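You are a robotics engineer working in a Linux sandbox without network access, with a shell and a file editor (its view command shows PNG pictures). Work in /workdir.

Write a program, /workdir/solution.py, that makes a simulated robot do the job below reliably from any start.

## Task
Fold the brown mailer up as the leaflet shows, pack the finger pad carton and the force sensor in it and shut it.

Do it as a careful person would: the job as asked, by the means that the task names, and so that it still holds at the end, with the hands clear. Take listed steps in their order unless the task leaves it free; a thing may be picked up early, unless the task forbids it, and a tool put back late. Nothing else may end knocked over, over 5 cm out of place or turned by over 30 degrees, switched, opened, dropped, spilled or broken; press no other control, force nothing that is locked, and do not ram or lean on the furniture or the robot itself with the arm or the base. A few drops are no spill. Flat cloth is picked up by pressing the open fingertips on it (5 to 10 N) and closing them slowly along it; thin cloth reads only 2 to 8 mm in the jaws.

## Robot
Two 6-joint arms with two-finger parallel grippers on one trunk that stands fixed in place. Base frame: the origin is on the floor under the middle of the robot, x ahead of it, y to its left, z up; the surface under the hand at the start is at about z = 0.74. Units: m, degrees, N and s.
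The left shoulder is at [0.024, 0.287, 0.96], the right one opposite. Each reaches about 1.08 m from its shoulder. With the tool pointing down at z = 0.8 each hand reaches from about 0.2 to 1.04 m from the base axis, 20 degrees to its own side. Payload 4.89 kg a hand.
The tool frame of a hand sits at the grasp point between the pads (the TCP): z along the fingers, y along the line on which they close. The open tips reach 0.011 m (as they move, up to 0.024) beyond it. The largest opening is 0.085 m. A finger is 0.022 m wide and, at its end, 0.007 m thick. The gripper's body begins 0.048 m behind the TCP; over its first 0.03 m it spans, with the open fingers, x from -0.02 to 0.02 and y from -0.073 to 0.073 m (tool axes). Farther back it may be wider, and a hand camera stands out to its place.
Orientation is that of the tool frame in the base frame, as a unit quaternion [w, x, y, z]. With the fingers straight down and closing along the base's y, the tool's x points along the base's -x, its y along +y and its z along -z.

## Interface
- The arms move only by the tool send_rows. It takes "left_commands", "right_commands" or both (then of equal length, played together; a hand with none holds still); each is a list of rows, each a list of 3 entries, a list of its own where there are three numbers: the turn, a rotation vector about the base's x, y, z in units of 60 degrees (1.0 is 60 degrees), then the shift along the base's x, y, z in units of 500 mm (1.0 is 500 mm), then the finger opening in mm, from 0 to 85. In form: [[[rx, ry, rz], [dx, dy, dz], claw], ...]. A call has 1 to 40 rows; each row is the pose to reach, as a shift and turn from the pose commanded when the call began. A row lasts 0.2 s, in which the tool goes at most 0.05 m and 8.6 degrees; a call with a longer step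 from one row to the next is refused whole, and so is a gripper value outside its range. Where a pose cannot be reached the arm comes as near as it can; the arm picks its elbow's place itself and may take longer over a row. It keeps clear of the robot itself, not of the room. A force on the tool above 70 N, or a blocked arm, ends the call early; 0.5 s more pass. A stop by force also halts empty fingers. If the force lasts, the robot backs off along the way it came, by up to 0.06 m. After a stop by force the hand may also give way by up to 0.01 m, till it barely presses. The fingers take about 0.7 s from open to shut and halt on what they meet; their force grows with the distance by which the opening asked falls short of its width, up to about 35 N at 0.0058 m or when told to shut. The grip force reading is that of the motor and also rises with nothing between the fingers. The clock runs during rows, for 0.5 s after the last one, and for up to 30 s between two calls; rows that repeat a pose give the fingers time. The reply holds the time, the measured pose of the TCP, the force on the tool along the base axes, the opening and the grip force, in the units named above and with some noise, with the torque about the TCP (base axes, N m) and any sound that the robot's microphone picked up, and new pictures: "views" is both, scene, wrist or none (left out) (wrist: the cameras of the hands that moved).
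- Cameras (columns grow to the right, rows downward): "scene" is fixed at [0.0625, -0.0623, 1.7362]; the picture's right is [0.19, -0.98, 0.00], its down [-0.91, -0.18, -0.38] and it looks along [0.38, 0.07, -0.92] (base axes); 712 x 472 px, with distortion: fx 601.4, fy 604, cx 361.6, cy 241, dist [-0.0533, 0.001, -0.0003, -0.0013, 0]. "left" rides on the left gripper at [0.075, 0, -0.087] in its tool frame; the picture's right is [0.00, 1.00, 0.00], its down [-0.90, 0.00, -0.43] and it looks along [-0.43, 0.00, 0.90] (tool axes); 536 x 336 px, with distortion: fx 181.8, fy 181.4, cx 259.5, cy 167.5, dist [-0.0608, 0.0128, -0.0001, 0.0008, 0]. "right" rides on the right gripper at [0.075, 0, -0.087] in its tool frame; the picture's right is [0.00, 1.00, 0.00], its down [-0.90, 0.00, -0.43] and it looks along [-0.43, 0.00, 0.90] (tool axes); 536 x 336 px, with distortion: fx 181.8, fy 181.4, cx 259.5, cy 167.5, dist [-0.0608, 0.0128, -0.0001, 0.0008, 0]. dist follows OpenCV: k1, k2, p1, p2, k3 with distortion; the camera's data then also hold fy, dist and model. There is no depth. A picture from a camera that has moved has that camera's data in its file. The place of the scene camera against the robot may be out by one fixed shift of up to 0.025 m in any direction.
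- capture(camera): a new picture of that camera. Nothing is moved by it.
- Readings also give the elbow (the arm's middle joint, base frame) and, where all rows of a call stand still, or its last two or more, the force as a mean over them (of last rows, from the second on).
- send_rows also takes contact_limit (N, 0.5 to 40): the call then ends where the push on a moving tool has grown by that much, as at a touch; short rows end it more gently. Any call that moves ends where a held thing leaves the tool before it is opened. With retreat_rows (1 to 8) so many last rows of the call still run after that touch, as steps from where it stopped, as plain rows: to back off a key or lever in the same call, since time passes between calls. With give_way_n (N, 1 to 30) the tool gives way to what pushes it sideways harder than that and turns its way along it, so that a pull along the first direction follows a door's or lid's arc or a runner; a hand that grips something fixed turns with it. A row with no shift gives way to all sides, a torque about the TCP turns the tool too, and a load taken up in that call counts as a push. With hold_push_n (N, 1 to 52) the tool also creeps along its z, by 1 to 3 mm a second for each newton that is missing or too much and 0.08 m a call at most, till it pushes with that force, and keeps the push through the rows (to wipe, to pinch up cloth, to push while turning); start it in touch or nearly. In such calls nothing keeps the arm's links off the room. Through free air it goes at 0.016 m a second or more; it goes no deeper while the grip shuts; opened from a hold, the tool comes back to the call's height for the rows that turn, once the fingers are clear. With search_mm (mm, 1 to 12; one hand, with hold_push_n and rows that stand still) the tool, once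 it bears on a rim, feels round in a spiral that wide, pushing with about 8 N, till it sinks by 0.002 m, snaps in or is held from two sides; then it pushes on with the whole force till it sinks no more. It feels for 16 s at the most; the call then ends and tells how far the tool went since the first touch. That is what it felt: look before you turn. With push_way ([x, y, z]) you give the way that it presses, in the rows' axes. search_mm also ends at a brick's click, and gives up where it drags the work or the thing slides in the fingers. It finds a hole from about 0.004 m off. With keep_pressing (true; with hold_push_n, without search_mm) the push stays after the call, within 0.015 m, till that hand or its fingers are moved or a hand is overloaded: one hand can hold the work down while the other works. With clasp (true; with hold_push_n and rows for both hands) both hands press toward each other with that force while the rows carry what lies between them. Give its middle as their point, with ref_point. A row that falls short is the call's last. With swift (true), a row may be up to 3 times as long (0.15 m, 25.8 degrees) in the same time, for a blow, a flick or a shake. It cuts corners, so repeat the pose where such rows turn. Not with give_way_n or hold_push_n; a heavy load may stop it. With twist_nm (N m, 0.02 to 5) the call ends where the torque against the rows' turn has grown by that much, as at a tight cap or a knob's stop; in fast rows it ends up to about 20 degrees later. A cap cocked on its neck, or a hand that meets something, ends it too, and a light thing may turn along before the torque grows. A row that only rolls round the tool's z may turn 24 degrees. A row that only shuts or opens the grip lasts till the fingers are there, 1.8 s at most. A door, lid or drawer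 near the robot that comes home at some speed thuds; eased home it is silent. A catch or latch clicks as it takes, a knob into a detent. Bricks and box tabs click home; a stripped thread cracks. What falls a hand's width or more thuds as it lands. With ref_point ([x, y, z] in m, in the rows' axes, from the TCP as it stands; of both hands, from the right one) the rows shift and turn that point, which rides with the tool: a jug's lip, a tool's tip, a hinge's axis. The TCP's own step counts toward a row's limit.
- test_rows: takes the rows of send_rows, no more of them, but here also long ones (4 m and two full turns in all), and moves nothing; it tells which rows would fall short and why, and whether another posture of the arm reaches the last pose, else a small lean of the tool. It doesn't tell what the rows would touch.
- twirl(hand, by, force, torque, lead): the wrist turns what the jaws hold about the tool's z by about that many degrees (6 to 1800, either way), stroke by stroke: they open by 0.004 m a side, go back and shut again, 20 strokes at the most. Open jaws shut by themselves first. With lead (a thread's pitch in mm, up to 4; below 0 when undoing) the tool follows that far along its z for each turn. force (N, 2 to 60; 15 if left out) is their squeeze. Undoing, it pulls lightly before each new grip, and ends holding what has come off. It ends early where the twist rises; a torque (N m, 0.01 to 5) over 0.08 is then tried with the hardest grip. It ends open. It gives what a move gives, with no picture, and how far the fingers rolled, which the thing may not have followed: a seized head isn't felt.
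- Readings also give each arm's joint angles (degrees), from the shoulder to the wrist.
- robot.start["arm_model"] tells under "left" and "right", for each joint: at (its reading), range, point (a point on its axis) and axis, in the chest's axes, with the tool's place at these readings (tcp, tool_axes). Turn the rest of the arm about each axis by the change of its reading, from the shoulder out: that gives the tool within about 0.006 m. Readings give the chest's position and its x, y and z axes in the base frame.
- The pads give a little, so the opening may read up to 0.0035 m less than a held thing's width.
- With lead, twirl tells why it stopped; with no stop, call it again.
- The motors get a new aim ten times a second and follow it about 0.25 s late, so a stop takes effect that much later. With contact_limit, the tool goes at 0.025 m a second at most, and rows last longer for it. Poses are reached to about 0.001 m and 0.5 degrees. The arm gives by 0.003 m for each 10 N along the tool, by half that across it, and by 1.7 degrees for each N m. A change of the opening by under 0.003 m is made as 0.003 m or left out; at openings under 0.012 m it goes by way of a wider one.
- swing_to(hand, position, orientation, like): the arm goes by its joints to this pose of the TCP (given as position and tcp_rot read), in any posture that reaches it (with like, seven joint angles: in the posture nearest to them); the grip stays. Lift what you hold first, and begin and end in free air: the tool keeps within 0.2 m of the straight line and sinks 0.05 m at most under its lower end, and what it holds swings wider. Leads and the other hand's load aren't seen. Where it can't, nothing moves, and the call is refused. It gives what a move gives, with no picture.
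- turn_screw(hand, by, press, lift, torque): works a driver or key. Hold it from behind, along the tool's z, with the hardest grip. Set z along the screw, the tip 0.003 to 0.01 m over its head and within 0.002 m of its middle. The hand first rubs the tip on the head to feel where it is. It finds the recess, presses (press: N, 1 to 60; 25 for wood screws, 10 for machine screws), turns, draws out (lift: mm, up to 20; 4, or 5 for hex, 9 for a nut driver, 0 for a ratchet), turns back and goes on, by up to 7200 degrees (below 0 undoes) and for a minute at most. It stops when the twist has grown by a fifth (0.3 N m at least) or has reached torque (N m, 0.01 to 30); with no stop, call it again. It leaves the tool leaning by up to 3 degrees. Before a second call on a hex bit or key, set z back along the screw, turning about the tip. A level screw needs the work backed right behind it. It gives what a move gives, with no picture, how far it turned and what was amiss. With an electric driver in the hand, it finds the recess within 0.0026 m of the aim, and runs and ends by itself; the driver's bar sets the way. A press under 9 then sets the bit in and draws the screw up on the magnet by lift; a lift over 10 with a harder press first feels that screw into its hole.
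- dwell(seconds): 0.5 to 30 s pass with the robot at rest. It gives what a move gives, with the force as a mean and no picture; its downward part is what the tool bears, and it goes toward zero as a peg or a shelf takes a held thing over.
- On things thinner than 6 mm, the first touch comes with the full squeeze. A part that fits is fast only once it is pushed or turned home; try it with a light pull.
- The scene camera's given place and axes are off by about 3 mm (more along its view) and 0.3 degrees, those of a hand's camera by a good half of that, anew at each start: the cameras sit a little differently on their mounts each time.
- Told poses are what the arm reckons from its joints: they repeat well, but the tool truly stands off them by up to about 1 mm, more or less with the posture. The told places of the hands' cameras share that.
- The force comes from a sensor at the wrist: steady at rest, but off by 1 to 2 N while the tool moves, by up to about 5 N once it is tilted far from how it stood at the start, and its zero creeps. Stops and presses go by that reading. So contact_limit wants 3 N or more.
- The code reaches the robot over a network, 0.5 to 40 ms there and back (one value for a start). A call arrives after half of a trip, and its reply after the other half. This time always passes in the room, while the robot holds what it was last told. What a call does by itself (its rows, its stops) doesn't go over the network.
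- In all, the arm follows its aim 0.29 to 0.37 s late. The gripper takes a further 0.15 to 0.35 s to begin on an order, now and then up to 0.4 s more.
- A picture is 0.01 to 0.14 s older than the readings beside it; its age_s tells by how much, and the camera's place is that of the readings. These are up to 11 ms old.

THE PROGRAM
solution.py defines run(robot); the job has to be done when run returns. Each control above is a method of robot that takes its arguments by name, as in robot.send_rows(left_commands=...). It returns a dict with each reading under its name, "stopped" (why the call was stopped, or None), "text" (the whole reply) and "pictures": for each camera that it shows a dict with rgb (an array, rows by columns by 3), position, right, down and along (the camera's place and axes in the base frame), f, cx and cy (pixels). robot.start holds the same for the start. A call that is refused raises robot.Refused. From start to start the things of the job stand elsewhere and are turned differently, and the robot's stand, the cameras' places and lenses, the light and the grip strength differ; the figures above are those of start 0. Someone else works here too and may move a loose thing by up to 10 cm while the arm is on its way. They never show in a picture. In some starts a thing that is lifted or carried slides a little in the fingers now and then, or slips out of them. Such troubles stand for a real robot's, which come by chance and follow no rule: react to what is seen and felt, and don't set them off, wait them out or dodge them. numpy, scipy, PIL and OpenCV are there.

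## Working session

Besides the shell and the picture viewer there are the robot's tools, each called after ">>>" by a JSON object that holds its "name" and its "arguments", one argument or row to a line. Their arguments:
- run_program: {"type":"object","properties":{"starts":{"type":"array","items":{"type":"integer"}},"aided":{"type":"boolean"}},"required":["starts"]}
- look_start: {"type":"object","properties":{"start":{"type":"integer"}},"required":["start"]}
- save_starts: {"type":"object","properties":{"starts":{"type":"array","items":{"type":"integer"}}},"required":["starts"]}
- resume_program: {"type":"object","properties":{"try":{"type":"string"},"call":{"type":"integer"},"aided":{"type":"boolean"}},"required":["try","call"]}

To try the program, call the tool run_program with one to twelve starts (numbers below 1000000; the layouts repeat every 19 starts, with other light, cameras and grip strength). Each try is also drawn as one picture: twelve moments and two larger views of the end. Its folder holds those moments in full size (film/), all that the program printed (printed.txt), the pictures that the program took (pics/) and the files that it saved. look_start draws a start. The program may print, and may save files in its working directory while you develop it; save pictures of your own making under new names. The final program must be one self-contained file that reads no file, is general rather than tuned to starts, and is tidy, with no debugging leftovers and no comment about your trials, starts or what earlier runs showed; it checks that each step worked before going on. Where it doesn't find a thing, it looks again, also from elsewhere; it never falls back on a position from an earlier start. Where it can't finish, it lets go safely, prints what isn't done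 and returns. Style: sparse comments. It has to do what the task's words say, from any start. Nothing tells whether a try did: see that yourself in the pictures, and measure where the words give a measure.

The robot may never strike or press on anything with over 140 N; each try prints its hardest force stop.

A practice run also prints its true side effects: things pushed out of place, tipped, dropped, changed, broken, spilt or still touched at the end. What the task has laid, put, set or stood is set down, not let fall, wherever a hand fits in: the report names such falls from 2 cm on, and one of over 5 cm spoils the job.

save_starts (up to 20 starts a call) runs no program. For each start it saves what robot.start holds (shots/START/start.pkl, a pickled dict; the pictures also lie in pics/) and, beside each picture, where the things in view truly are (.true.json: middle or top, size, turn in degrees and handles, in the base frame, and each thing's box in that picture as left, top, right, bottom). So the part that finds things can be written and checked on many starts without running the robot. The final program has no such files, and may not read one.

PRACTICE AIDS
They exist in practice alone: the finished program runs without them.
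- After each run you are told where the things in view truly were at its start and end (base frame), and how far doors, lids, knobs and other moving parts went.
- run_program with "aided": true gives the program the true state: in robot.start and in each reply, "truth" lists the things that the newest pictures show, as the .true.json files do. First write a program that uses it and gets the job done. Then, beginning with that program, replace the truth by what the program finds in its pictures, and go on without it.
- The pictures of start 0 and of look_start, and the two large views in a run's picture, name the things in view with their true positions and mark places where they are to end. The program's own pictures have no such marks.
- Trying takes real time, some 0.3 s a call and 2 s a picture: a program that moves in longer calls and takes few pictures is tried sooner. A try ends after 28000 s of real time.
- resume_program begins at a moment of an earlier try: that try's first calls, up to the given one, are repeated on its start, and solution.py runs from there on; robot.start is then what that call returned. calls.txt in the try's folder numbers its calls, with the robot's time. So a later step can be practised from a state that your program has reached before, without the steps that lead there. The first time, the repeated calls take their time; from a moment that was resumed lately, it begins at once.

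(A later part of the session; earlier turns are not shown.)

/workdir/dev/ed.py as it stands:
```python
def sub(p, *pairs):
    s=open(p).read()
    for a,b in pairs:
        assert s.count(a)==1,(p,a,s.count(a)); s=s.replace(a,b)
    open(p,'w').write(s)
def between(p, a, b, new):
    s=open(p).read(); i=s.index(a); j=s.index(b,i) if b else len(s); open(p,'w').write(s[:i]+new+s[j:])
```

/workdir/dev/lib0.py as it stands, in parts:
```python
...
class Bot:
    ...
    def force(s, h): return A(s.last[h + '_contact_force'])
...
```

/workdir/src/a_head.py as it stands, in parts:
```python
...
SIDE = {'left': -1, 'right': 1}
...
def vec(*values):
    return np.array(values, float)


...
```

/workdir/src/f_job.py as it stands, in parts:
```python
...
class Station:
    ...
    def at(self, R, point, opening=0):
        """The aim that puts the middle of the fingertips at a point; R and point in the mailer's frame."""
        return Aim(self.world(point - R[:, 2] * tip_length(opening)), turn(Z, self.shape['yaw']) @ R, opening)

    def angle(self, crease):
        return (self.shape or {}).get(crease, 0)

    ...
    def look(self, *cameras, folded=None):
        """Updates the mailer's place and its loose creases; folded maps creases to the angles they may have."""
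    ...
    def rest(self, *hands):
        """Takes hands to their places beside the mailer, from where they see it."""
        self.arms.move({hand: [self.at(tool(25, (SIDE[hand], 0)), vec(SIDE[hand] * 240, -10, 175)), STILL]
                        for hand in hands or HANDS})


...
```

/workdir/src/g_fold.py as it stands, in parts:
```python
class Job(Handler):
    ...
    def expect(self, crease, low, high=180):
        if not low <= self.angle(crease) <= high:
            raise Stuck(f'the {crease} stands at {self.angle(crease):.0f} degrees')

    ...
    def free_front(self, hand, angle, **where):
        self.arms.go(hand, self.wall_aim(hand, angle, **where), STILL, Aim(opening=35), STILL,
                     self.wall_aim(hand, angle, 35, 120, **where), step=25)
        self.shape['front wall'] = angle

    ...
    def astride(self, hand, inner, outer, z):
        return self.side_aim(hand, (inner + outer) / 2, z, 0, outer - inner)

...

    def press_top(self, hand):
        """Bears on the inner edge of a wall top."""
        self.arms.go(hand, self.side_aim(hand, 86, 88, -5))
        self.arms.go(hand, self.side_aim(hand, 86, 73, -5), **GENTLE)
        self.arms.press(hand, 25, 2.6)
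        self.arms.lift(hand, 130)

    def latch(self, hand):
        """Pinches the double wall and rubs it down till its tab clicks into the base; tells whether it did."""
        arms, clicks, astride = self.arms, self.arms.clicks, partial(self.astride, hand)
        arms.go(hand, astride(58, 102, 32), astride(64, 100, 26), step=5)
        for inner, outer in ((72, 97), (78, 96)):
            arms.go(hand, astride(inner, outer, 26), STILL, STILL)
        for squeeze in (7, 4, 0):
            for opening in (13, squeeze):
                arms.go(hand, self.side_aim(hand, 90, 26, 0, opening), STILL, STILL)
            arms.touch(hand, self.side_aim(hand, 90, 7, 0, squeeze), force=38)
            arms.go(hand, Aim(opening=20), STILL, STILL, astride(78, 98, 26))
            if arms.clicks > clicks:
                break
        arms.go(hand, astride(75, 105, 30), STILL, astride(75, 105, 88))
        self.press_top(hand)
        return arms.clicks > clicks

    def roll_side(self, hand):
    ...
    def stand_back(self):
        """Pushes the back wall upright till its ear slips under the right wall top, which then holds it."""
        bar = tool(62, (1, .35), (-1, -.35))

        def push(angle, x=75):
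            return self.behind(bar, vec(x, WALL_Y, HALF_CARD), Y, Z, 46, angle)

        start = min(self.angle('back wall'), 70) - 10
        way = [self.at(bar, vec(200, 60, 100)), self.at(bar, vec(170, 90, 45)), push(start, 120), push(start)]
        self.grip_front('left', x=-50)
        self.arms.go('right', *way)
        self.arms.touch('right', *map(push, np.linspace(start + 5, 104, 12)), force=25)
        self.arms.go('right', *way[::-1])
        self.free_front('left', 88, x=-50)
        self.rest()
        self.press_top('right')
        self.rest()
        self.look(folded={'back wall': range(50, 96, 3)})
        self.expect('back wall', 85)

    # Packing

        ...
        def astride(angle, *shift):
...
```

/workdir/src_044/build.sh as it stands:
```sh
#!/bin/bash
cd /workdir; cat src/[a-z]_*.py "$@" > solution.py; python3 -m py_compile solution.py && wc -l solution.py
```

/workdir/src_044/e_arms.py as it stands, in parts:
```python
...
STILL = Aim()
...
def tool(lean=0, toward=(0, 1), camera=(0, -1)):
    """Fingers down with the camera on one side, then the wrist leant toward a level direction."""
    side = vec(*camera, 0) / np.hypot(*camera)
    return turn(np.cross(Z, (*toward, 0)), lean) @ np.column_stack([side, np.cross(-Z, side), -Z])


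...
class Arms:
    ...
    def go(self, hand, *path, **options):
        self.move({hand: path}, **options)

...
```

>>> {"name": "resume_program", "arguments": {
  "try": "049_start7",
  "call": 162,
  "aided": true
}}

```text
start 7: the program ran to its end; ended at 413 s after 65 calls; force stops 0; side effects: spares mailer right roll is still touched; picture: runs/050_start7/film.png
truly, at the start (base frame, m): brown mailer middle [0.472, 0.091, 0.741], turned -96.0 degrees; finger pad carton middle [0.645, -0.217, 0.749], turned 154.0 degrees; brown mailer inside top [0.476, 0.091, 0.743], turned -96.0 degrees; force sensor middle [0.596, 0.273, 0.749], turned 17.0 degrees; brown mailer right inner wall middle [0.451, -0.102, 0.741], turned to -0.0 degrees (shut 90.0, open 0.0); brown mailer right wall top middle [0.454, -0.068, 0.741], turned to -0.0 degrees (shut 90.0, open 0.0); brown mailer right back ear middle [0.536, -0.027, 0.741], turned to 0.0 degrees (shut 90.0, open 0.0); brown mailer right outer wall middle [0.458, -0.033, 0.741], turned to -0.0 degrees (shut 90.0, open 0.0); brown mailer right lid wing middle [0.613, -0.03, 0.741], turned to 0.0 degrees (shut 90.0, open 0.0); brown mailer left inner wall middle [0.493, 0.284, 0.741], turned to -0.0 degrees (shut 90.0, open 0.0); brown mailer left wall top middle [0.489, 0.25, 0.741], turned to -0.0 degrees (shut 90.0, open 0.0); brown mailer right front ear middle [0.384, -0.01, 0.741], turned to -0.0 degrees (shut 90.0, open 0.0); brown mailer left back ear middle [0.56, 0.192, 0.741], turned to 0.0 degrees (shut 90.0, open 0.0); brown mailer left outer wall middle [0.485, 0.215, 0.741], turned to -0.0 degrees (shut 90.0, open 0.0); brown mailer left lid wing middle [0.636, 0.178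, 0.741], turned to 0.0 degrees (shut 90.0, open 0.0); pen pot middle [0.848, 0.63, 0.789], turned -90.0 degrees
truly, at the end (base frame, m): brown mailer middle [0.436, 0.005, 0.741], turned -83.0 degrees; finger pad carton middle [0.645, -0.217, 0.749], turned 154.0 degrees; brown mailer inside top [0.44, 0.006, 0.743], turned -83.0 degrees; force sensor middle [0.596, 0.273, 0.749], turned 17.0 degrees; brown mailer right wall top middle [0.446, -0.083, 0.804], turned to 94.1 degrees (shut 90.0, open 0.0); brown mailer right inner wall middle [0.446, -0.08, 0.773], turned to 85.2 degrees (shut 90.0, open 0.0); brown mailer right outer wall middle [0.447, -0.087, 0.773], turned to 90.4 degrees (shut 90.0, open 0.0); brown mailer right lid wing middle [0.494, -0.093, 0.849], turned to 0.6 degrees (shut 90.0, open 0.0); brown mailer front wall middle [0.39, 0.0, 0.773], turned to 90.3 degrees (shut 90.0, open 0.0); brown mailer lid middle [0.482, 0.011, 0.849], turned to -0.3 degrees (shut 90.0, open 0.0); brown mailer back wall middle [0.482, 0.011, 0.773], turned to 89.9 degrees (shut 90.0, open 0.0); brown mailer tuck flap middle [0.482, 0.011, 0.922], turned to 1.2 degrees (shut 90.0, open 0.0); brown mailer left lid wing middle [0.469, 0.115, 0.849], turned to 0.9 degrees (shut 90.0, open 0.0); brown mailer left front ear middle [0.399, 0.091, 0.771], turned to 90.9 degrees (shut 90.0, open 0.0); brown mailer left back ear middle [0.451, 0.1, 0.771], turned to 84.1 degrees (shut 90.0, open 0.0); brown mailer left inner wall middle [0.413, 0.198, 0.742], turned to 0.6 degrees (shut 90.0, open 0.0)
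truly, parts that move: brown mailer right inner wall turns from 90 (shut) to 0 (open) degrees: -0 at the start, -0 to 110.1 on the way, 85.2 at the end; brown mailer right wall top turns from 90 (shut) to 0 (open) degrees: -0 at the start, -1.1 to 94.1 on the way, 94.1 at the end; brown mailer right back ear turns from 90 (shut) to 0 (open) degrees: 0 at the start, 0 to 90.1 on the way, 89.4 at the end; brown mailer right outer wall turns from 90 (shut) to 0 (open) degrees: -0 at the start, -0 to 90.4 on the way, 90.4 at the end; brown mailer right lid wing turns from 90 (shut) to 0 (open) degrees: 0 at the start, 0 to 0.7 on the way, 0.6 at the end; brown mailer left inner wall turns from 90 (shut) to 0 (open) degrees: -0 at the start, -0 to 0.7 on the way, 0.6 at the end; brown mailer left wall top turns from 90 (shut) to 0 (open) degrees: -0 at the start, -0 to 0.6 on the way, 0.5 at the end; brown mailer right front ear turns from 90 (shut) to 0 (open) degrees: -0 at the start, -0 to 91.6 on the way, 89.4 at the end
latched [89.6  0.3 87.4] [-0.2  0.1 -0.8] bw=69.7 fw=88.2 riw=95.6 row=89.5 rwt=83.7 [0.2 0.9 2. ]
push 76 [75.7 69.2 43.2] [2.7 4.4 0.9] bw=74.8 fw=90.0 riw=95.7 row=89.6 rwt=83.6 [ 0.1 -0.1  3. ]
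push 80 [75.5 66.7 45.3] [3.5 6.1 1.6] bw=75.6 fw=91.2 riw=95.7 row=89.6 rwt=83.6 [ 0.1 -0.1  4. ]
push 84 [75.8 64.5 46.4] [ 5.2 10.7  0.1] bw=76.1 fw=91.2 riw=97.1 row=89.5 rwt=82.2 [ 0.1 -1.1  5. ]
push 88 [76.5 62.  48. ] [ 6.1 15.2 -0.7] bw=76.8 fw=91.2 riw=98.5 row=89.5 rwt=80.8 [ 1.1 -2.1  5. ]
push 92 [75.5 54.8 47.9] [3.  4.4 1.4] bw=90.0 fw=91.1 riw=98.5 row=89.6 rwt=80.7 [ 0.1 -0.1  4. ]
back [200.4  59.9 100.1] [3.5 3.1 2. ] bw=90.0 fw=90.4 riw=98.5 row=89.6 rwt=80.7 [ 0.1 -0.1  3. ]
press 68 [86.4 -0.2 68. ] [-0.2  0.3  0.4] bw=89.9 fw=90.3 riw=98.6 row=89.6 rwt=80.7 [-7.8  6.   2. ]
press 66 [86.5 -0.1 66.5] [-0.3  0.5  1.8] bw=89.9 fw=90.3 riw=98.6 row=89.6 rwt=80.7 [-6.8  7.   1. ]
press 64 [86.4 -0.1 66.4] [ 0.1 -0.   5.3] bw=89.9 fw=90.3 riw=98.6 row=89.7 rwt=80.7 [-6.8  7.   1. ]
press 62 [85.7 -0.2 65.7] [-0.  -1.1  8.5] bw=89.9 fw=90.3 riw=92.3 row=89.9 rwt=87.1 [-6.8  7.   1. ]
press 60 [85.6 -0.1 64.8] [-0.5 -0.7 12.8] bw=89.9 fw=90.3 riw=87.3 row=89.9 rwt=92.1 [-6.8  7.   1. ]
press 58 [85.1 -0.2 64.7] [ 0.4 -2.6 18.3] bw=89.9 fw=90.3 riw=85.3 row=90.4 rwt=94.0 [-6.7  8.   1. ]
press 56 [85.1 -0.  64.7] [-0.1 -2.3 21. ] bw=89.9 fw=90.3 riw=85.2 row=90.4 rwt=94.1 [-6.7  8.   1. ]
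```

```bash
cd /workdir && cat > /tmp/e.py <<'E'
exec(open('/workdir/dev/ed.py').read())
G='/workdir/src/g_fold.py'
between(G, "    def press_top(self", "    def latch(self", '''    def press_top(self, hand):
        """Bears on the inner edge of a wall top; the arm's give sets the force."""
        g = SIDE[hand]
        R = tool(9, (-.4 * g, -1), (g, 0))
        self.arms.go(hand, self.at(R, vec(g * 100, -20, 110)), self.at(R, vec(g * 88, -8, 76)))
        self.arms.go(hand, self.at(R, vec(g * 88, -8, 57)), STILL, STILL, STILL, step=3)
        self.arms.go(hand, self.at(R, vec(g * 88, -8, 76)), self.at(R, vec(g * 130, -20, 130)))

''')
sub(G, ('''astride(75, 105, 88))
        self.press_top(hand)
''', '''astride(75, 105, 88))
        if arms.clicks == clicks or self.angle('back wall') > 85:
            self.press_top(hand)
'''),
("np.linspace(start + 5, 104, 12)), force=25)", "np.linspace(start + 5, 108, 13)), force=32)"),
('''        self.arms.go('right', *way[::-1])
        self.free_front('left', 88, x=-50)
        self.rest()
        self.press_top('right')
        self.rest()
        self.look(folded={'back wall': range(50, 96, 3)})
        self.expect('back wall', 85)
''', '''        self.arms.go('right', *way[::-1])
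        self.free_front('left', 88, x=-50)
        self.rest()
        self.look(folded={'back wall': range(50, 96, 3)})
        self.expect('back wall', 83)
        self.press_top('right')
        self.rest('right')
        self.look()
'''))
sub(G, ("self.angle('back wall') > 85:\n            self.press_top", "self.angle('back wall') > 83:\n            self.press_top"))
E
python3 /tmp/e.py; src/build.sh dev/log.py; cat dev/t_mock.py | head -40; sed -n 1,200p src/c_see.py | grep -n "^def \|^class "
```

```text
1483 solution.py
from mock2 import *
J, m = job(front_wall=60)
m.card = len(sys.argv) > 1
for s in [('fold_front',), ('fold_back',), ('fold_ears', 'left'), ('fold_ears', 'right'), ('roll_side', 'right'), ('roll_side', 'left'), ('fold_tuck',), ('fold_wing', 'left'), ('fold_wing', 'right'), ('shut_lid',)]:
    print('==', s)
    try: getattr(J, s[0])(*s[1:])
    except G['Stuck'] as e: print('stuck', e)
3:class View:
92:def sample(image, pixels):
96:def fit(views, shape, free, cameras=(), reaches=(12, 8, 5, 3, 2, 2)):
134:def overlap(views, shape):
140:def scan(views, shape, key, values):
145:def find_blank(views):
165:def find_edge(view, shape):
```

>>> {"name": "run_program", "arguments": {
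  "starts": [0,1,3,4,5,6,10,17],
  "aided": true
}}

```text
start 0: the program ran to its end; ended at 774 s after 397 calls; force stops 0; side effects: none; picture: runs/051_start0/film.png
truly, at the start (base frame, m): brown mailer middle [0.385, -0.017, 0.741], turned -104.0 degrees; finger pad carton middle [0.449, -0.263, 0.749], turned -13.0 degrees; brown mailer inside top [0.389, -0.018, 0.743], turned -104.0 degrees; force sensor middle [0.269, 0.245, 0.749], turned 85.0 degrees; brown mailer left back ear middle [0.485, 0.072, 0.741], turned to 0.0 degrees (shut 90.0, open 0.0); brown mailer left lid wing middle [0.559, 0.049, 0.741], turned to 0.0 degrees (shut 90.0, open 0.0); brown mailer left inner wall middle [0.43, 0.172, 0.741], turned to -0.0 degrees (shut 90.0, open 0.0); brown mailer left wall top middle [0.422, 0.139, 0.741], turned to -0.0 degrees (shut 90.0, open 0.0); brown mailer left outer wall middle [0.414, 0.105, 0.741], turned to -0.0 degrees (shut 90.0, open 0.0); brown mailer right lid wing middle [0.509, -0.155, 0.741], turned to 0.0 degrees (shut 90.0, open 0.0); leaflet middle [0.805, 0.055, 0.873], turned -94.0 degrees; brown mailer tuck flap middle [0.606, -0.07, 0.741], turned to -0.0 degrees (shut 90.0, open 0.0); brown mailer back wall middle [0.461, -0.035, 0.741], turned to -0.0 degrees (shut 90.0, open 0.0); brown mailer lid middle [0.535, -0.053, 0.741], turned to -0.0 degrees (shut 90.0, open 0.0); brown mailer left front ear middle [0.336, 0.108, 0.741], turned to -0.0 degrees (shut 90.0, open 0.0); brown mailer right back ear middle [0.433, -0.142, 0.741], turned to 0.0 degrees (shut 90.0, open 0.0)
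truly, at the end (base frame, m): brown mailer left wall top middle [0.424, 0.086, 0.804], turned to 93.9 degrees (shut 90.0, open 0.0); brown mailer right wall top middle [0.411, -0.094, 0.804], turned to 93.4 degrees (shut 90.0, open 0.0); brown mailer left outer wall middle [0.424, 0.089, 0.773], turned to 89.6 degrees (shut 90.0, open 0.0); brown mailer right outer wall middle [0.411, -0.098, 0.773], turned to 89.6 degrees (shut 90.0, open 0.0); brown mailer left lid wing middle [0.425, 0.077, 0.78], turned to 90.9 degrees (shut 90.0, open 0.0); brown mailer right lid wing middle [0.414, -0.086, 0.78], turned to 89.5 degrees (shut 90.0, open 0.0); brown mailer left inner wall middle [0.424, 0.082, 0.773], turned to 85.5 degrees (shut 90.0, open 0.0); brown mailer right inner wall middle [0.411, -0.09, 0.773], turned to 85.9 degrees (shut 90.0, open 0.0); brown mailer lid middle [0.418, -0.004, 0.802], turned to 91.5 degrees (shut 90.0, open 0.0); brown mailer front wall middle [0.371, -0.001, 0.773], turned to 89.2 degrees (shut 90.0, open 0.0); brown mailer back wall middle [0.463, -0.008, 0.773], turned to 91.2 degrees (shut 90.0, open 0.0); leaflet middle [0.805, 0.055, 0.873], turned -94.0 degrees
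truly, parts that move: brown mailer left back ear turns from 90 (shut) to 0 (open) degrees: 0 at the start, -4.4 to 147.1 on the way, 89.4 at the end; brown mailer left lid wing turns from 90 (shut) to 0 (open) degrees: 0 at the start, 0 to 158.1 on the way, 90.9 at the end; brown mailer left inner wall turns from 90 (shut) to 0 (open) degrees: -0 at the start, -5.9 to 109.6 on the way, 85.5 at the end; brown mailer left wall top turns from 90 (shut) to 0 (open) degrees: -0 at the start, -5.5 to 97.9 on the way, 93.9 at the end; brown mailer left outer wall turns from 90 (shut) to 0 (open) degrees: -0 at the start, -3.1 to 90.4 on the way, 89.6 at the end; brown mailer right lid wing turns from 90 (shut) to 0 (open) degrees: 0 at the start, 0 to 155.3 on the way, 89.5 at the end; brown mailer tuck flap turns from 90 (shut) to 0 (open) degrees: -0 at the start, -0 to 106.2 on the way, 88.1 at the end; brown mailer back wall turns from 90 (shut) to 0 (open) degrees: -0 at the start, -1 to 91.2 on the way, 91.2 at the end
[44] STUCK fold_front  the left hand lost its grip
[203] STUCK stand_back  the back wall stands at 76 degrees
The mailer is folded, packed and shut.

start 1: the program ran to its end; ended at 734 s after 381 calls; force stops 0; side effects: none; picture: runs/051_start1/film.png
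truly, at the start (base frame, m): brown mailer middle [0.435, 0.168, 0.741], turned -53.0 degrees; finger pad carton middle [0.466, -0.112, 0.749], turned 170.0 degrees; brown mailer inside top [0.438, 0.17, 0.743], turned -53.0 degrees; force sensor middle [0.541, 0.466, 0.749], turned -179.0 degrees; brown mailer left lid wing middle [0.495, 0.343, 0.741], turned to 0.0 degrees (shut 90.0, open 0.0); brown mailer left back ear middle [0.43, 0.302, 0.741], turned to 0.0 degrees (shut 90.0, open 0.0); brown mailer right inner wall middle [0.55, 0.012, 0.741], turned to -0.0 degrees (shut 90.0, open 0.0); brown mailer right wall top middle [0.53, 0.039, 0.741], turned to -0.0 degrees (shut 90.0, open 0.0); brown mailer right outer wall middle [0.509, 0.067, 0.741], turned to -0.0 degrees (shut 90.0, open 0.0); brown mailer left inner wall middle [0.319, 0.323, 0.741], turned to -0.0 degrees (shut 90.0, open 0.0); brown mailer left wall top middle [0.339, 0.296, 0.741], turned to -0.0 degrees (shut 90.0, open 0.0); brown mailer left outer wall middle [0.36, 0.268, 0.741], turned to -0.0 degrees (shut 90.0, open 0.0); brown mailer lid middle [0.559, 0.26, 0.741], turned to -0.0 degrees (shut 90.0, open 0.0); brown mailer right front ear middle [0.439, 0.034, 0.741], turned to -0.0 degrees (shut 90.0, open 0.0); brown mailer tuck flap middle [0.617, 0.303, 0.741], turned to -0.0 degrees (shut 90.0, open 0.0); brown mailer right back ear middle [0.562, 0.125, 0.741], turned to 0.0 degrees (shut 90.0, open 0.0)
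truly, at the end (base frame, m): brown mailer middle [0.42, 0.0, 0.741], turned -92.0 degrees; brown mailer left wall top middle [0.423, 0.09, 0.804], turned to 93.7 degrees (shut 90.0, open 0.0); brown mailer right wall top middle [0.417, -0.09, 0.804], turned to 93.1 degrees (shut 90.0, open 0.0); brown mailer left outer wall middle [0.424, 0.093, 0.773], turned to 89.6 degrees (shut 90.0, open 0.0); brown mailer right outer wall middle [0.417, -0.094, 0.773], turned to 89.6 degrees (shut 90.0, open 0.0); brown mailer left lid wing middle [0.425, 0.081, 0.78], turned to 91.6 degrees (shut 90.0, open 0.0); brown mailer right lid wing middle [0.419, -0.082, 0.78], turned to 91.3 degrees (shut 90.0, open 0.0); brown mailer left inner wall middle [0.423, 0.086, 0.773], turned to 85.7 degrees (shut 90.0, open 0.0); brown mailer right inner wall middle [0.417, -0.086, 0.773], turned to 86.2 degrees (shut 90.0, open 0.0); brown mailer lid middle [0.42, 0.0, 0.802], turned to 91.5 degrees (shut 90.0, open 0.0); brown mailer tuck flap middle [0.376, 0.002, 0.772], turned to 88.1 degrees (shut 90.0, open 0.0); brown mailer front wall middle [0.373, 0.002, 0.773], turned to 89.2 degrees (shut 90.0, open 0.0); brown mailer back wall middle [0.466, -0.002, 0.773], turned to 91.2 degrees (shut 90.0, open 0.0); leaflet middle [0.848, 0.203, 0.873], turned -88.0 degrees
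truly, parts that move: brown mailer left lid wing turns from 90 (shut) to 0 (open) degrees: 0 at the start, 0 to 157 on the way, 91.6 at the end; brown mailer left back ear turns from 90 (shut) to 0 (open) degrees: 0 at the start, -4.1 to 148 on the way, 89.4 at the end; brown mailer right inner wall turns from 90 (shut) to 0 (open) degrees: -0 at the start, -0.1 to 109.8 on the way, 86.2 at the end; brown mailer right wall top turns from 90 (shut) to 0 (open) degrees: -0 at the start, -1.4 to 94 on the way, 93.1 at the end; brown mailer right outer wall turns from 90 (shut) to 0 (open) degrees: -0 at the start, -0.9 to 90.4 on the way, 89.6 at the end; brown mailer left inner wall turns from 90 (shut) to 0 (open) degrees: -0 at the start, -6 to 110.1 on the way, 85.7 at the end; brown mailer left wall top turns from 90 (shut) to 0 (open) degrees: -0 at the start, -5.5 to 94 on the way, 93.7 at the end; brown mailer left outer wall turns from 90 (shut) to 0 (open) degrees: -0 at the start, -3.5 to 90.4 on the way, 89.6 at the end
[210] STUCK stand_back  the back wall stands at 76 degrees
The mailer is folded, packed and shut.

start 3: the program ran to its end; ended at 705 s after 350 calls; force stops 0; side effects: none; picture: runs/051_start3/film.png
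truly, at the start (base frame, m): brown mailer middle [0.522, 0.125, 0.741], turned -58.0 degrees; finger pad carton middle [0.652, -0.215, 0.749], turned -12.0 degrees; brown mailer inside top [0.525, 0.127, 0.743], turned -58.0 degrees; force sensor middle [0.494, 0.393, 0.749], turned 1.0 degrees; brown mailer left lid wing middle [0.597, 0.295, 0.741], turned to 0.0 degrees (shut 90.0, open 0.0); brown mailer left back ear middle [0.528, 0.258, 0.741], turned to 0.0 degrees (shut 90.0, open 0.0); brown mailer left inner wall middle [0.419, 0.289, 0.741], turned to -0.0 degrees (shut 90.0, open 0.0); brown mailer left wall top middle [0.437, 0.26, 0.741], turned to -0.0 degrees (shut 90.0, open 0.0); brown mailer left outer wall middle [0.456, 0.231, 0.741], turned to -0.0 degrees (shut 90.0, open 0.0); brown mailer lid middle [0.653, 0.206, 0.741], turned to -0.0 degrees (shut 90.0, open 0.0); brown mailer tuck flap middle [0.715, 0.244, 0.741], turned to -0.0 degrees (shut 90.0, open 0.0); brown mailer back wall middle [0.588, 0.166, 0.741], turned to -0.0 degrees (shut 90.0, open 0.0); brown mailer right inner wall middle [0.624, -0.04, 0.741], turned to -0.0 degrees (shut 90.0, open 0.0); brown mailer right front ear middle [0.515, -0.009, 0.741], turned to -0.0 degrees (shut 90.0, open 0.0); brown mailer right wall top middle [0.606, -0.011, 0.741], turned to -0.0 degrees (shut 90.0, open 0.0); brown mailer right outer wall middle [0.587, 0.018, 0.741], turned to -0.0 degrees (shut 90.0, open 0.0)
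truly, at the end (base frame, m): brown mailer middle [0.505, 0.173, 0.741], turned -91.0 degrees; finger pad carton middle [0.505, 0.133, 0.752], turned -93.0 degrees; brown mailer inside top [0.509, 0.173, 0.743], turned -91.0 degrees; force sensor middle [0.505, 0.212, 0.752], turned 1.0 degrees; brown mailer left lid wing middle [0.512, 0.254, 0.831], turned to 92.0 degrees (shut 90.0, open 0.0); brown mailer left wall top middle [0.507, 0.264, 0.804], turned to 93.1 degrees (shut 90.0, open 0.0); brown mailer left outer wall middle [0.507, 0.267, 0.773], turned to 89.6 degrees (shut 90.0, open 0.0); brown mailer left inner wall middle [0.507, 0.26, 0.773], turned to 86.2 degrees (shut 90.0, open 0.0); brown mailer tuck flap middle [0.479, 0.174, 0.88], turned to 63.0 degrees (shut 90.0, open 0.0); brown mailer lid middle [0.529, 0.173, 0.843], turned to 30.7 degrees (shut 90.0, open 0.0); brown mailer right lid wing middle [0.508, 0.091, 0.831], turned to 90.5 degrees (shut 90.0, open 0.0); brown mailer right wall top middle [0.503, 0.083, 0.804], turned to 92.3 degrees (shut 90.0, open 0.0); brown mailer right outer wall middle [0.503, 0.08, 0.773], turned to 89.6 degrees (shut 90.0, open 0.0); brown mailer front wall middle [0.458, 0.174, 0.773], turned to 89.7 degrees (shut 90.0, open 0.0); brown mailer right inner wall middle [0.503, 0.087, 0.774], turned to 87.1 degrees (shut 90.0, open 0.0); brown mailer back wall middle [0.552, 0.172, 0.773], turned to 89.7 degrees (shut 90.0, open 0.0)
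truly, parts that move: brown mailer left lid wing turns from 90 (shut) to 0 (open) degrees: 0 at the start, 0 to 157.4 on the way, 92 at the end; brown mailer left back ear turns from 90 (shut) to 0 (open) degrees: 0 at the start, -2.2 to 146.8 on the way, 89.4 at the end; brown mailer left inner wall turns from 90 (shut) to 0 (open) degrees: -0 at the start, -3.6 to 108.4 on the way, 86.2 at the end; brown mailer left wall top turns from 90 (shut) to 0 (open) degrees: -0 at the start, -3 to 94.3 on the way, 93.1 at the end; brown mailer left outer wall turns from 90 (shut) to 0 (open) degrees: -0 at the start, -4.1 to 90.4 on the way, 89.6 at the end; brown mailer lid turns from 90 (shut) to 0 (open) degrees: -0 at the start, -0.9 to 56.6 on the way, 30.7 at the end; brown mailer tuck flap turns from 90 (shut) to 0 (open) degrees: -0 at the start, -0 to 111 on the way, 63 at the end; brown mailer back wall turns from 90 (shut) to 0 (open) degrees: -0 at the start, -1 to 137.8 on the way, 89.7 at the end
[313] STUCK shut_lid  stopped in row 5 (right hand): the force on the tool changed by as much as was asked; the commanded 
Gave up: stopped in row 1 (right hand): the force on the tool changed by as much as was asked; the commanded pose now lies on the row's line, as far along as the tool got. Not done: shut the lid.

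start 4: the program ran to its end; ended at 782 s after 388 calls; force stops 0; side effects: none; picture: runs/051_start4/film.png
truly, at the start (base frame, m): brown mailer middle [0.421, -0.067, 0.741], turned -56.0 degrees; finger pad carton middle [0.632, -0.222, 0.749], turned -90.0 degrees; brown mailer inside top [0.424, -0.064, 0.743], turned -56.0 degrees; force sensor middle [0.478, 0.326, 0.749], turned -65.0 degrees; brown mailer right inner wall middle [0.53, -0.227, 0.741], turned to -0.0 degrees (shut 90.0, open 0.0); brown mailer right wall top middle [0.511, -0.199, 0.741], turned to -0.0 degrees (shut 90.0, open 0.0); brown mailer right outer wall middle [0.491, -0.17, 0.741], turned to -0.0 degrees (shut 90.0, open 0.0); brown mailer right back ear middle [0.546, -0.114, 0.741], turned to 0.0 degrees (shut 90.0, open 0.0); brown mailer right lid wing middle [0.607, -0.066, 0.741], turned to 0.0 degrees (shut 90.0, open 0.0); brown mailer right front ear middle [0.42, -0.201, 0.741], turned to -0.0 degrees (shut 90.0, open 0.0); brown mailer left lid wing middle [0.488, 0.107, 0.741], turned to 0.0 degrees (shut 90.0, open 0.0); leaflet middle [0.834, -0.099, 0.873], turned -84.0 degrees; brown mailer tuck flap middle [0.608, 0.062, 0.741], turned to -0.0 degrees (shut 90.0, open 0.0); brown mailer left back ear middle [0.422, 0.067, 0.741], turned to 0.0 degrees (shut 90.0, open 0.0); brown mailer back wall middle [0.485, -0.023, 0.741], turned to -0.0 degrees (shut 90.0, open 0.0); brown mailer lid middle [0.548, 0.02, 0.741], turned to -0.0 degrees (shut 90.0, open 0.0)
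truly, at the end (base frame, m): brown mailer middle [0.429, -0.001, 0.741], turned -89.0 degrees; brown mailer left wall top middle [0.427, 0.089, 0.804], turned to 93.0 degrees (shut 90.0, open 0.0); brown mailer right wall top middle [0.43, -0.091, 0.804], turned to 93.2 degrees (shut 90.0, open 0.0); brown mailer right outer wall middle [0.43, -0.095, 0.773], turned to 89.6 degrees (shut 90.0, open 0.0); brown mailer left outer wall middle [0.427, 0.093, 0.773], turned to 89.6 degrees (shut 90.0, open 0.0); brown mailer right lid wing middle [0.432, -0.082, 0.78], turned to 92.8 degrees (shut 90.0, open 0.0); brown mailer right inner wall middle [0.43, -0.087, 0.773], turned to 86.1 degrees (shut 90.0, open 0.0); brown mailer left inner wall middle [0.428, 0.085, 0.774], turned to 86.4 degrees (shut 90.0, open 0.0); brown mailer left lid wing middle [0.43, 0.079, 0.78], turned to 94.4 degrees (shut 90.0, open 0.0); brown mailer lid middle [0.429, -0.001, 0.802], turned to 91.5 degrees (shut 90.0, open 0.0); brown mailer tuck flap middle [0.385, -0.002, 0.772], turned to 88.1 degrees (shut 90.0, open 0.0); brown mailer front wall middle [0.382, -0.002, 0.773], turned to 89.2 degrees (shut 90.0, open 0.0); brown mailer back wall middle [0.474, 0.0, 0.773], turned to 91.2 degrees (shut 90.0, open 0.0); leaflet middle [0.834, -0.099, 0.873], turned -84.0 degrees
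truly, parts that move: brown mailer right inner wall turns from 90 (shut) to 0 (open) degrees: -0 at the start, -0.5 to 101.4 on the way, 86.1 at the end; brown mailer right wall top turns from 90 (shut) to 0 (open) degrees: -0 at the start, -1.4 to 95.1 on the way, 93.2 at the end; brown mailer right outer wall turns from 90 (shut) to 0 (open) degrees: -0 at the start, -0.7 to 90.5 on the way, 89.6 at the end; brown mailer right back ear turns from 90 (shut) to 0 (open) degrees: 0 at the start, -4.2 to 144.2 on the way, 89.4 at the end; brown mailer right lid wing turns from 90 (shut) to 0 (open) degrees: 0 at the start, 0 to 158.7 on the way, 92.8 at the end; brown mailer right front ear turns from 90 (shut) to 0 (open) degrees: -0 at the start, -5.8 to 158.8 on the way, 89.4 at the end; brown mailer left lid wing turns from 90 (shut) to 0 (open) degrees: 0 at the start, -0.1 to 161 on the way, 94.4 at the end; brown mailer tuck flap turns from 90 (shut) to 0 (open) degrees: -0 at the start, -0 to 109.3 on the way, 88.1 at the end
[132] STUCK fold_ear left back stopped in row 14 (left hand): the force on the tool changed by as much as was asked; the commanded 
[132] STUCK fold_ears left stopped in row 14 (left hand): the force on the tool changed by as much as was asked; the commanded 
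[362] STUCK shut_lid  stopped in row 25 (right hand): the force on the tool changed by as much as was asked; the commanded
The mailer is folded, packed and shut.

start 5: the program ran to its end; ended at 783 s after 411 calls; force stops 0; side effects: none; picture: runs/051_start5/film.png
truly, at the start (base frame, m): brown mailer middle [0.513, -0.052, 0.741], turned -39.0 degrees; finger pad carton middle [0.466, -0.257, 0.749], turned -93.0 degrees; brown mailer inside top [0.516, -0.049, 0.743], turned -39.0 degrees; force sensor middle [0.489, 0.221, 0.749], turned -32.0 degrees; brown mailer left lid wing middle [0.529, 0.133, 0.741], turned to 0.0 degrees (shut 90.0, open 0.0); brown mailer tuck flap middle [0.656, 0.124, 0.741], turned to -0.0 degrees (shut 90.0, open 0.0); brown mailer lid middle [0.61, 0.068, 0.741], turned to -0.0 degrees (shut 90.0, open 0.0); brown mailer right front ear middle [0.551, -0.181, 0.741], turned to -0.0 degrees (shut 90.0, open 0.0); brown mailer left back ear middle [0.476, 0.076, 0.741], turned to 0.0 degrees (shut 90.0, open 0.0); brown mailer right inner wall middle [0.664, -0.174, 0.741], turned to -0.0 degrees (shut 90.0, open 0.0); brown mailer right wall top middle [0.637, -0.153, 0.741], turned to -0.0 degrees (shut 90.0, open 0.0); brown mailer right outer wall middle [0.61, -0.131, 0.741], turned to -0.0 degrees (shut 90.0, open 0.0); brown mailer back wall middle [0.562, 0.008, 0.741], turned to -0.0 degrees (shut 90.0, open 0.0); brown mailer left outer wall middle [0.416, 0.026, 0.741], turned to -0.0 degrees (shut 90.0, open 0.0); brown mailer left wall top middle [0.389, 0.048, 0.741], turned to -0.0 degrees (shut 90.0, open 0.0); brown mailer left inner wall middle [0.363, 0.07, 0.741], turned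 to -0.0 degrees (shut 90.0, open 0.0)
truly, at the end (base frame, m): brown mailer middle [0.412, -0.002, 0.741], turned -92.0 degrees; brown mailer right wall top middle [0.409, -0.093, 0.804], turned to 93.5 degrees (shut 90.0, open 0.0); brown mailer left wall top middle [0.415, 0.088, 0.804], turned to 93.9 degrees (shut 90.0, open 0.0); brown mailer right outer wall middle [0.409, -0.096, 0.773], turned to 89.6 degrees (shut 90.0, open 0.0); brown mailer left outer wall middle [0.415, 0.091, 0.773], turned to 89.6 degrees (shut 90.0, open 0.0); brown mailer right lid wing middle [0.411, -0.083, 0.78], turned to 92.5 degrees (shut 90.0, open 0.0); brown mailer right inner wall middle [0.409, -0.089, 0.773], turned to 85.8 degrees (shut 90.0, open 0.0); brown mailer left lid wing middle [0.417, 0.079, 0.78], turned to 91.8 degrees (shut 90.0, open 0.0); brown mailer left inner wall middle [0.415, 0.084, 0.773], turned to 85.4 degrees (shut 90.0, open 0.0); brown mailer lid middle [0.412, -0.002, 0.802], turned to 91.5 degrees (shut 90.0, open 0.0); brown mailer tuck flap middle [0.368, -0.001, 0.772], turned to 88.1 degrees (shut 90.0, open 0.0); brown mailer front wall middle [0.365, -0.001, 0.773], turned to 89.2 degrees (shut 90.0, open 0.0); brown mailer back wall middle [0.458, -0.004, 0.773], turned to 91.2 degrees (shut 90.0, open 0.0)
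truly, parts that move: brown mailer left lid wing turns from 90 (shut) to 0 (open) degrees: 0 at the start, 0 to 157.2 on the way, 91.8 at the end; brown mailer tuck flap turns from 90 (shut) to 0 (open) degrees: -0 at the start, -0 to 105.6 on the way, 88.1 at the end; brown mailer lid turns from 90 (shut) to 0 (open) degrees: -0 at the start, -1.1 to 91.5 on the way, 91.5 at the end; brown mailer right front ear turns from 90 (shut) to 0 (open) degrees: -0 at the start, -5.9 to 156.8 on the way, 89.4 at the end; brown mailer left back ear turns from 90 (shut) to 0 (open) degrees: 0 at the start, -2.1 to 147 on the way, 89.4 at the end; brown mailer right inner wall turns from 90 (shut) to 0 (open) degrees: -0 at the start, -0.1 to 100.3 on the way, 85.8 at the end; brown mailer right wall top turns from 90 (shut) to 0 (open) degrees: -0 at the start, -1.4 to 98.2 on the way, 93.5 at the end; brown mailer right outer wall turns from 90 (shut) to 0 (open) degrees: -0 at the start, -0.7 to 90.4 on the way, 89.6 at the end
[155] STUCK fold_ear left back stopped in row 13 (left hand): the force on the tool changed by as much as was asked; the commanded 
[155] STUCK fold_ears left stopped in row 13 (left hand): the force on the tool changed by as much as was asked; the commanded 
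[239] STUCK stand_back  the back wall stands at 75 degrees
The mailer is folded, packed and shut.

start 6: the program ran to its end; ended at 758 s after 394 calls; force stops 0; side effects: none; picture: runs/051_start6/film.png
truly, at the start (base frame, m): brown mailer middle [0.501, 0.109, 0.741], turned -56.0 degrees; finger pad carton middle [0.53, -0.185, 0.749], turned -90.0 degrees; brown mailer inside top [0.504, 0.111, 0.743], turned -56.0 degrees; force sensor middle [0.501, 0.348, 0.749], turned -162.0 degrees; brown mailer left lid wing middle [0.571, 0.281, 0.741], turned to 0.0 degrees (shut 90.0, open 0.0); brown mailer right inner wall middle [0.608, -0.053, 0.741], turned to -0.0 degrees (shut 90.0, open 0.0); brown mailer right wall top middle [0.59, -0.024, 0.741], turned to -0.0 degrees (shut 90.0, open 0.0); brown mailer left back ear middle [0.504, 0.243, 0.741], turned to 0.0 degrees (shut 90.0, open 0.0); brown mailer tuck flap middle [0.69, 0.235, 0.741], turned to -0.0 degrees (shut 90.0, open 0.0); brown mailer lid middle [0.63, 0.194, 0.741], turned to -0.0 degrees (shut 90.0, open 0.0); brown mailer right outer wall middle [0.57, 0.005, 0.741], turned to -0.0 degrees (shut 90.0, open 0.0); brown mailer right front ear middle [0.498, -0.025, 0.741], turned to -0.0 degrees (shut 90.0, open 0.0); brown mailer left inner wall middle [0.394, 0.27, 0.741], turned to -0.0 degrees (shut 90.0, open 0.0); brown mailer left wall top middle [0.413, 0.242, 0.741], turned to -0.0 degrees (shut 90.0, open 0.0); brown mailer back wall middle [0.566, 0.152, 0.741], turned to -0.0 degrees (shut 90.0, open 0.0); brown mailer left outer wall middle [0.432, 0.213, 0.741], turned to -0.0 degrees (shut 90.0, open 0.0)
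truly, at the end (base frame, m): brown mailer middle [0.419, -0.002, 0.741], turned -92.0 degrees; brown mailer right wall top middle [0.416, -0.092, 0.804], turned to 92.7 degrees (shut 90.0, open 0.0); brown mailer left wall top middle [0.422, 0.088, 0.804], turned to 94.0 degrees (shut 90.0, open 0.0); brown mailer right outer wall middle [0.416, -0.095, 0.773], turned to 89.6 degrees (shut 90.0, open 0.0); brown mailer left outer wall middle [0.422, 0.092, 0.773], turned to 89.6 degrees (shut 90.0, open 0.0); brown mailer right lid wing middle [0.418, -0.083, 0.78], turned to 92.6 degrees (shut 90.0, open 0.0); brown mailer right inner wall middle [0.416, -0.088, 0.774], turned to 86.6 degrees (shut 90.0, open 0.0); brown mailer left lid wing middle [0.424, 0.079, 0.78], turned to 91.7 degrees (shut 90.0, open 0.0); brown mailer left inner wall middle [0.422, 0.084, 0.773], turned to 85.3 degrees (shut 90.0, open 0.0); brown mailer lid middle [0.419, -0.002, 0.802], turned to 91.5 degrees (shut 90.0, open 0.0); brown mailer tuck flap middle [0.375, 0.0, 0.772], turned to 88.1 degrees (shut 90.0, open 0.0); brown mailer back wall middle [0.465, -0.003, 0.773], turned to 91.2 degrees (shut 90.0, open 0.0); brown mailer front wall middle [0.372, 0.0, 0.773], turned to 89.2 degrees (shut 90.0, open 0.0)
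truly, parts that move: brown mailer left lid wing turns from 90 (shut) to 0 (open) degrees: 0 at the start, 0 to 157 on the way, 91.7 at the end; brown mailer right inner wall turns from 90 (shut) to 0 (open) degrees: -0 at the start, -0.3 to 110.5 on the way, 86.6 at the end; brown mailer right wall top turns from 90 (shut) to 0 (open) degrees: -0 at the start, -1.4 to 94.2 on the way, 92.7 at the end; brown mailer left back ear turns from 90 (shut) to 0 (open) degrees: 0 at the start, -1.1 to 147.1 on the way, 89.4 at the end; brown mailer tuck flap turns from 90 (shut) to 0 (open) degrees: -0 at the start, -0 to 106 on the way, 88.1 at the end; brown mailer lid turns from 90 (shut) to 0 (open) degrees: -0 at the start, -1.8 to 91.5 on the way, 91.5 at the end; brown mailer right outer wall turns from 90 (shut) to 0 (open) degrees: -0 at the start, -0.7 to 90.4 on the way, 89.6 at the end; brown mailer right front ear turns from 90 (shut) to 0 (open) degrees: -0 at the start, -5.8 to 157.9 on the way, 89.4 at the end
[223] STUCK stand_back  the back wall stands at 76 degrees
The mailer is folded, packed and shut.

start 10: the program ran to its end; ended at 735 s after 388 calls; force stops 0; side effects: none; picture: runs/051_start10/film.png
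truly, at the start (base frame, m): brown mailer middle [0.461, 0.027, 0.741], turned -125.0 degrees; finger pad carton middle [0.597, -0.273, 0.749], turned -7.0 degrees; brown mailer inside top [0.464, 0.025, 0.743], turned -125.0 degrees; force sensor middle [0.329, 0.274, 0.749], turned 161.0 degrees; brown mailer left inner wall middle [0.571, 0.186, 0.741], turned to -0.0 degrees (shut 90.0, open 0.0); leaflet middle [0.826, -0.077, 0.873], turned -101.0 degrees; brown mailer tuck flap middle [0.648, -0.102, 0.741], turned to -0.0 degrees (shut 90.0, open 0.0); brown mailer right lid wing middle [0.528, -0.147, 0.741], turned to 0.0 degrees (shut 90.0, open 0.0); brown mailer left wall top middle [0.552, 0.158, 0.741], turned to -0.0 degrees (shut 90.0, open 0.0); brown mailer left outer wall middle [0.532, 0.13, 0.741], turned to -0.0 degrees (shut 90.0, open 0.0); brown mailer lid middle [0.588, -0.061, 0.741], turned to -0.0 degrees (shut 90.0, open 0.0); pen pot middle [0.848, 0.58, 0.789], turned -90.0 degrees; brown mailer left front ear middle [0.46, 0.161, 0.741], turned to -0.0 degrees (shut 90.0, open 0.0); brown mailer right back ear middle [0.461, -0.107, 0.741], turned to 0.0 degrees (shut 90.0, open 0.0); brown mailer left back ear middle [0.586, 0.074, 0.741], turned to 0.0 degrees (shut 90.0, open 0.0); brown mailer back wall middle [0.525, -0.018, 0.741], turned to -0.0 degrees (shut 90.0, open 0.0)
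truly, at the end (base frame, m): brown mailer left wall top middle [0.422, 0.09, 0.804], turned to 94.1 degrees (shut 90.0, open 0.0); brown mailer right wall top middle [0.416, -0.091, 0.804], turned to 92.6 degrees (shut 90.0, open 0.0); brown mailer left outer wall middle [0.422, 0.093, 0.773], turned to 89.6 degrees (shut 90.0, open 0.0); brown mailer right outer wall middle [0.416, -0.094, 0.773], turned to 89.6 degrees (shut 90.0, open 0.0); brown mailer left lid wing middle [0.424, 0.08, 0.78], turned to 92.7 degrees (shut 90.0, open 0.0); brown mailer left inner wall middle [0.422, 0.086, 0.773], turned to 85.2 degrees (shut 90.0, open 0.0); brown mailer right lid wing middle [0.418, -0.082, 0.78], turned to 92.0 degrees (shut 90.0, open 0.0); brown mailer right inner wall middle [0.416, -0.087, 0.774], turned to 86.7 degrees (shut 90.0, open 0.0); brown mailer lid middle [0.419, -0.001, 0.802], turned to 91.5 degrees (shut 90.0, open 0.0); brown mailer tuck flap middle [0.375, 0.001, 0.772], turned to 88.1 degrees (shut 90.0, open 0.0); brown mailer front wall middle [0.372, 0.001, 0.773], turned to 89.2 degrees (shut 90.0, open 0.0); brown mailer back wall middle [0.465, -0.002, 0.773], turned to 91.2 degrees (shut 90.0, open 0.0)
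truly, parts that move: brown mailer left inner wall turns from 90 (shut) to 0 (open) degrees: -0 at the start, -4.2 to 109 on the way, 85.2 at the end; brown mailer tuck flap turns from 90 (shut) to 0 (open) degrees: -0 at the start, -0 to 105.2 on the way, 88.1 at the end; brown mailer right lid wing turns from 90 (shut) to 0 (open) degrees: 0 at the start, 0 to 157.6 on the way, 92 at the end; brown mailer left wall top turns from 90 (shut) to 0 (open) degrees: -0 at the start, -3.5 to 98 on the way, 94.1 at the end; brown mailer left outer wall turns from 90 (shut) to 0 (open) degrees: -0 at the start, -3.9 to 90.4 on the way, 89.6 at the end; brown mailer lid turns from 90 (shut) to 0 (open) degrees: -0 at the start, -1.1 to 91.5 on the way, 91.5 at the end; brown mailer left front ear turns from 90 (shut) to 0 (open) degrees: -0 at the start, -5.8 to 157.1 on the way, 89.4 at the end; brown mailer right back ear turns from 90 (shut) to 0 (open) degrees: 0 at the start, -4.3 to 146.5 on the way, 89.4 at the end
[196] STUCK stand_back  the back wall stands at 76 degrees
The mailer is folded, packed and shut.

start 17: the program ran to its end; ended at 725 s after 367 calls; force stops 3, the hardest at 70 N; side effects: none; picture: runs/051_start17/film.png
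truly, at the start (base frame, m): brown mailer middle [0.496, -0.086, 0.741], turned -136.0 degrees; finger pad carton middle [0.345, -0.324, 0.749], turned 14.0 degrees; brown mailer inside top [0.499, -0.089, 0.743], turned -136.0 degrees; force sensor middle [0.391, 0.266, 0.749], turned -115.0 degrees; brown mailer left inner wall middle [0.636, 0.048, 0.741], turned to -0.0 degrees (shut 90.0, open 0.0); brown mailer left front ear middle [0.523, 0.045, 0.741], turned to -0.0 degrees (shut 90.0, open 0.0); brown mailer left wall top middle [0.611, 0.024, 0.741], turned to -0.0 degrees (shut 90.0, open 0.0); leaflet middle [0.848, 0.057, 0.873], turned -87.0 degrees; brown mailer left outer wall middle [0.586, 0.0, 0.741], turned to -0.0 degrees (shut 90.0, open 0.0); brown mailer tuck flap middle [0.653, -0.251, 0.741], turned to -0.0 degrees (shut 90.0, open 0.0); brown mailer right lid wing middle [0.526, -0.27, 0.741], turned to 0.0 degrees (shut 90.0, open 0.0); masking tape middle [0.848, -0.56, 0.752], turned -70.0 degrees; brown mailer lid middle [0.603, -0.198, 0.741], turned to -0.0 degrees (shut 90.0, open 0.0); brown mailer left back ear middle [0.628, -0.065, 0.741], turned to 0.0 degrees (shut 90.0, open 0.0); brown mailer front wall middle [0.442, -0.03, 0.741], turned to 0.0 degrees (shut 90.0, open 0.0); brown mailer left lid wing middle [0.678, -0.125, 0.741], turned to 0.0 degrees (shut 90.0, open 0.0)
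truly, at the end (base frame, m): brown mailer right wall top middle [0.401, -0.094, 0.804], turned to 92.3 degrees (shut 90.0, open 0.0); brown mailer left wall top middle [0.414, 0.086, 0.804], turned to 94.2 degrees (shut 90.0, open 0.0); brown mailer right outer wall middle [0.401, -0.098, 0.773], turned to 89.6 degrees (shut 90.0, open 0.0); brown mailer left outer wall middle [0.414, 0.089, 0.773], turned to 89.6 degrees (shut 90.0, open 0.0); brown mailer left lid wing middle [0.415, 0.077, 0.78], turned to 91.2 degrees (shut 90.0, open 0.0); brown mailer right lid wing middle [0.404, -0.085, 0.78], turned to 93.3 degrees (shut 90.0, open 0.0); brown mailer right inner wall middle [0.402, -0.091, 0.774], turned to 87.1 degrees (shut 90.0, open 0.0); brown mailer left inner wall middle [0.413, 0.082, 0.773], turned to 85.2 degrees (shut 90.0, open 0.0); brown mailer lid middle [0.408, -0.004, 0.802], turned to 91.5 degrees (shut 90.0, open 0.0); brown mailer front wall middle [0.361, -0.001, 0.773], turned to 89.2 degrees (shut 90.0, open 0.0); brown mailer back wall middle [0.453, -0.008, 0.773], turned to 91.2 degrees (shut 90.0, open 0.0)
truly, parts that move: brown mailer left inner wall turns from 90 (shut) to 0 (open) degrees: -0 at the start, -5.9 to 110.4 on the way, 85.2 at the end; brown mailer left front ear turns from 90 (shut) to 0 (open) degrees: -0 at the start, -5.9 to 158.3 on the way, 89.4 at the end; brown mailer left wall top turns from 90 (shut) to 0 (open) degrees: -0 at the start, -5.4 to 97.9 on the way, 94.2 at the end; brown mailer left outer wall turns from 90 (shut) to 0 (open) degrees: -0 at the start, -3 to 90.4 on the way, 89.6 at the end; brown mailer tuck flap turns from 90 (shut) to 0 (open) degrees: -0 at the start, -0 to 105.2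 on the way, 88.1 at the end; brown mailer right lid wing turns from 90 (shut) to 0 (open) degrees: 0 at the start, 0 to 159.7 on the way, 93.3 at the end; brown mailer lid turns from 90 (shut) to 0 (open) degrees: -0 at the start, -1.8 to 91.5 on the way, 91.5 at the end; brown mailer left back ear turns from 90 (shut) to 0 (open) degrees: 0 at the start, -4.2 to 147.4 on the way, 89.4 at the end
[188] STUCK stand_back  the back wall stands at 75 degrees
[211] STUCK roll_side left stopped in row 6 (left hand): the force on the tool passed its limit at 70 N (the readings are from 
[218] STUCK roll_side left stopped in row 6 (left hand): the force on the tool passed its limit at 70 N (the readings are from 
[225] STUCK roll_side left stopped in row 6 (left hand): the force on the tool passed its limit at 70 N (the readings are from 
The mailer is folded, packed and shut.
```

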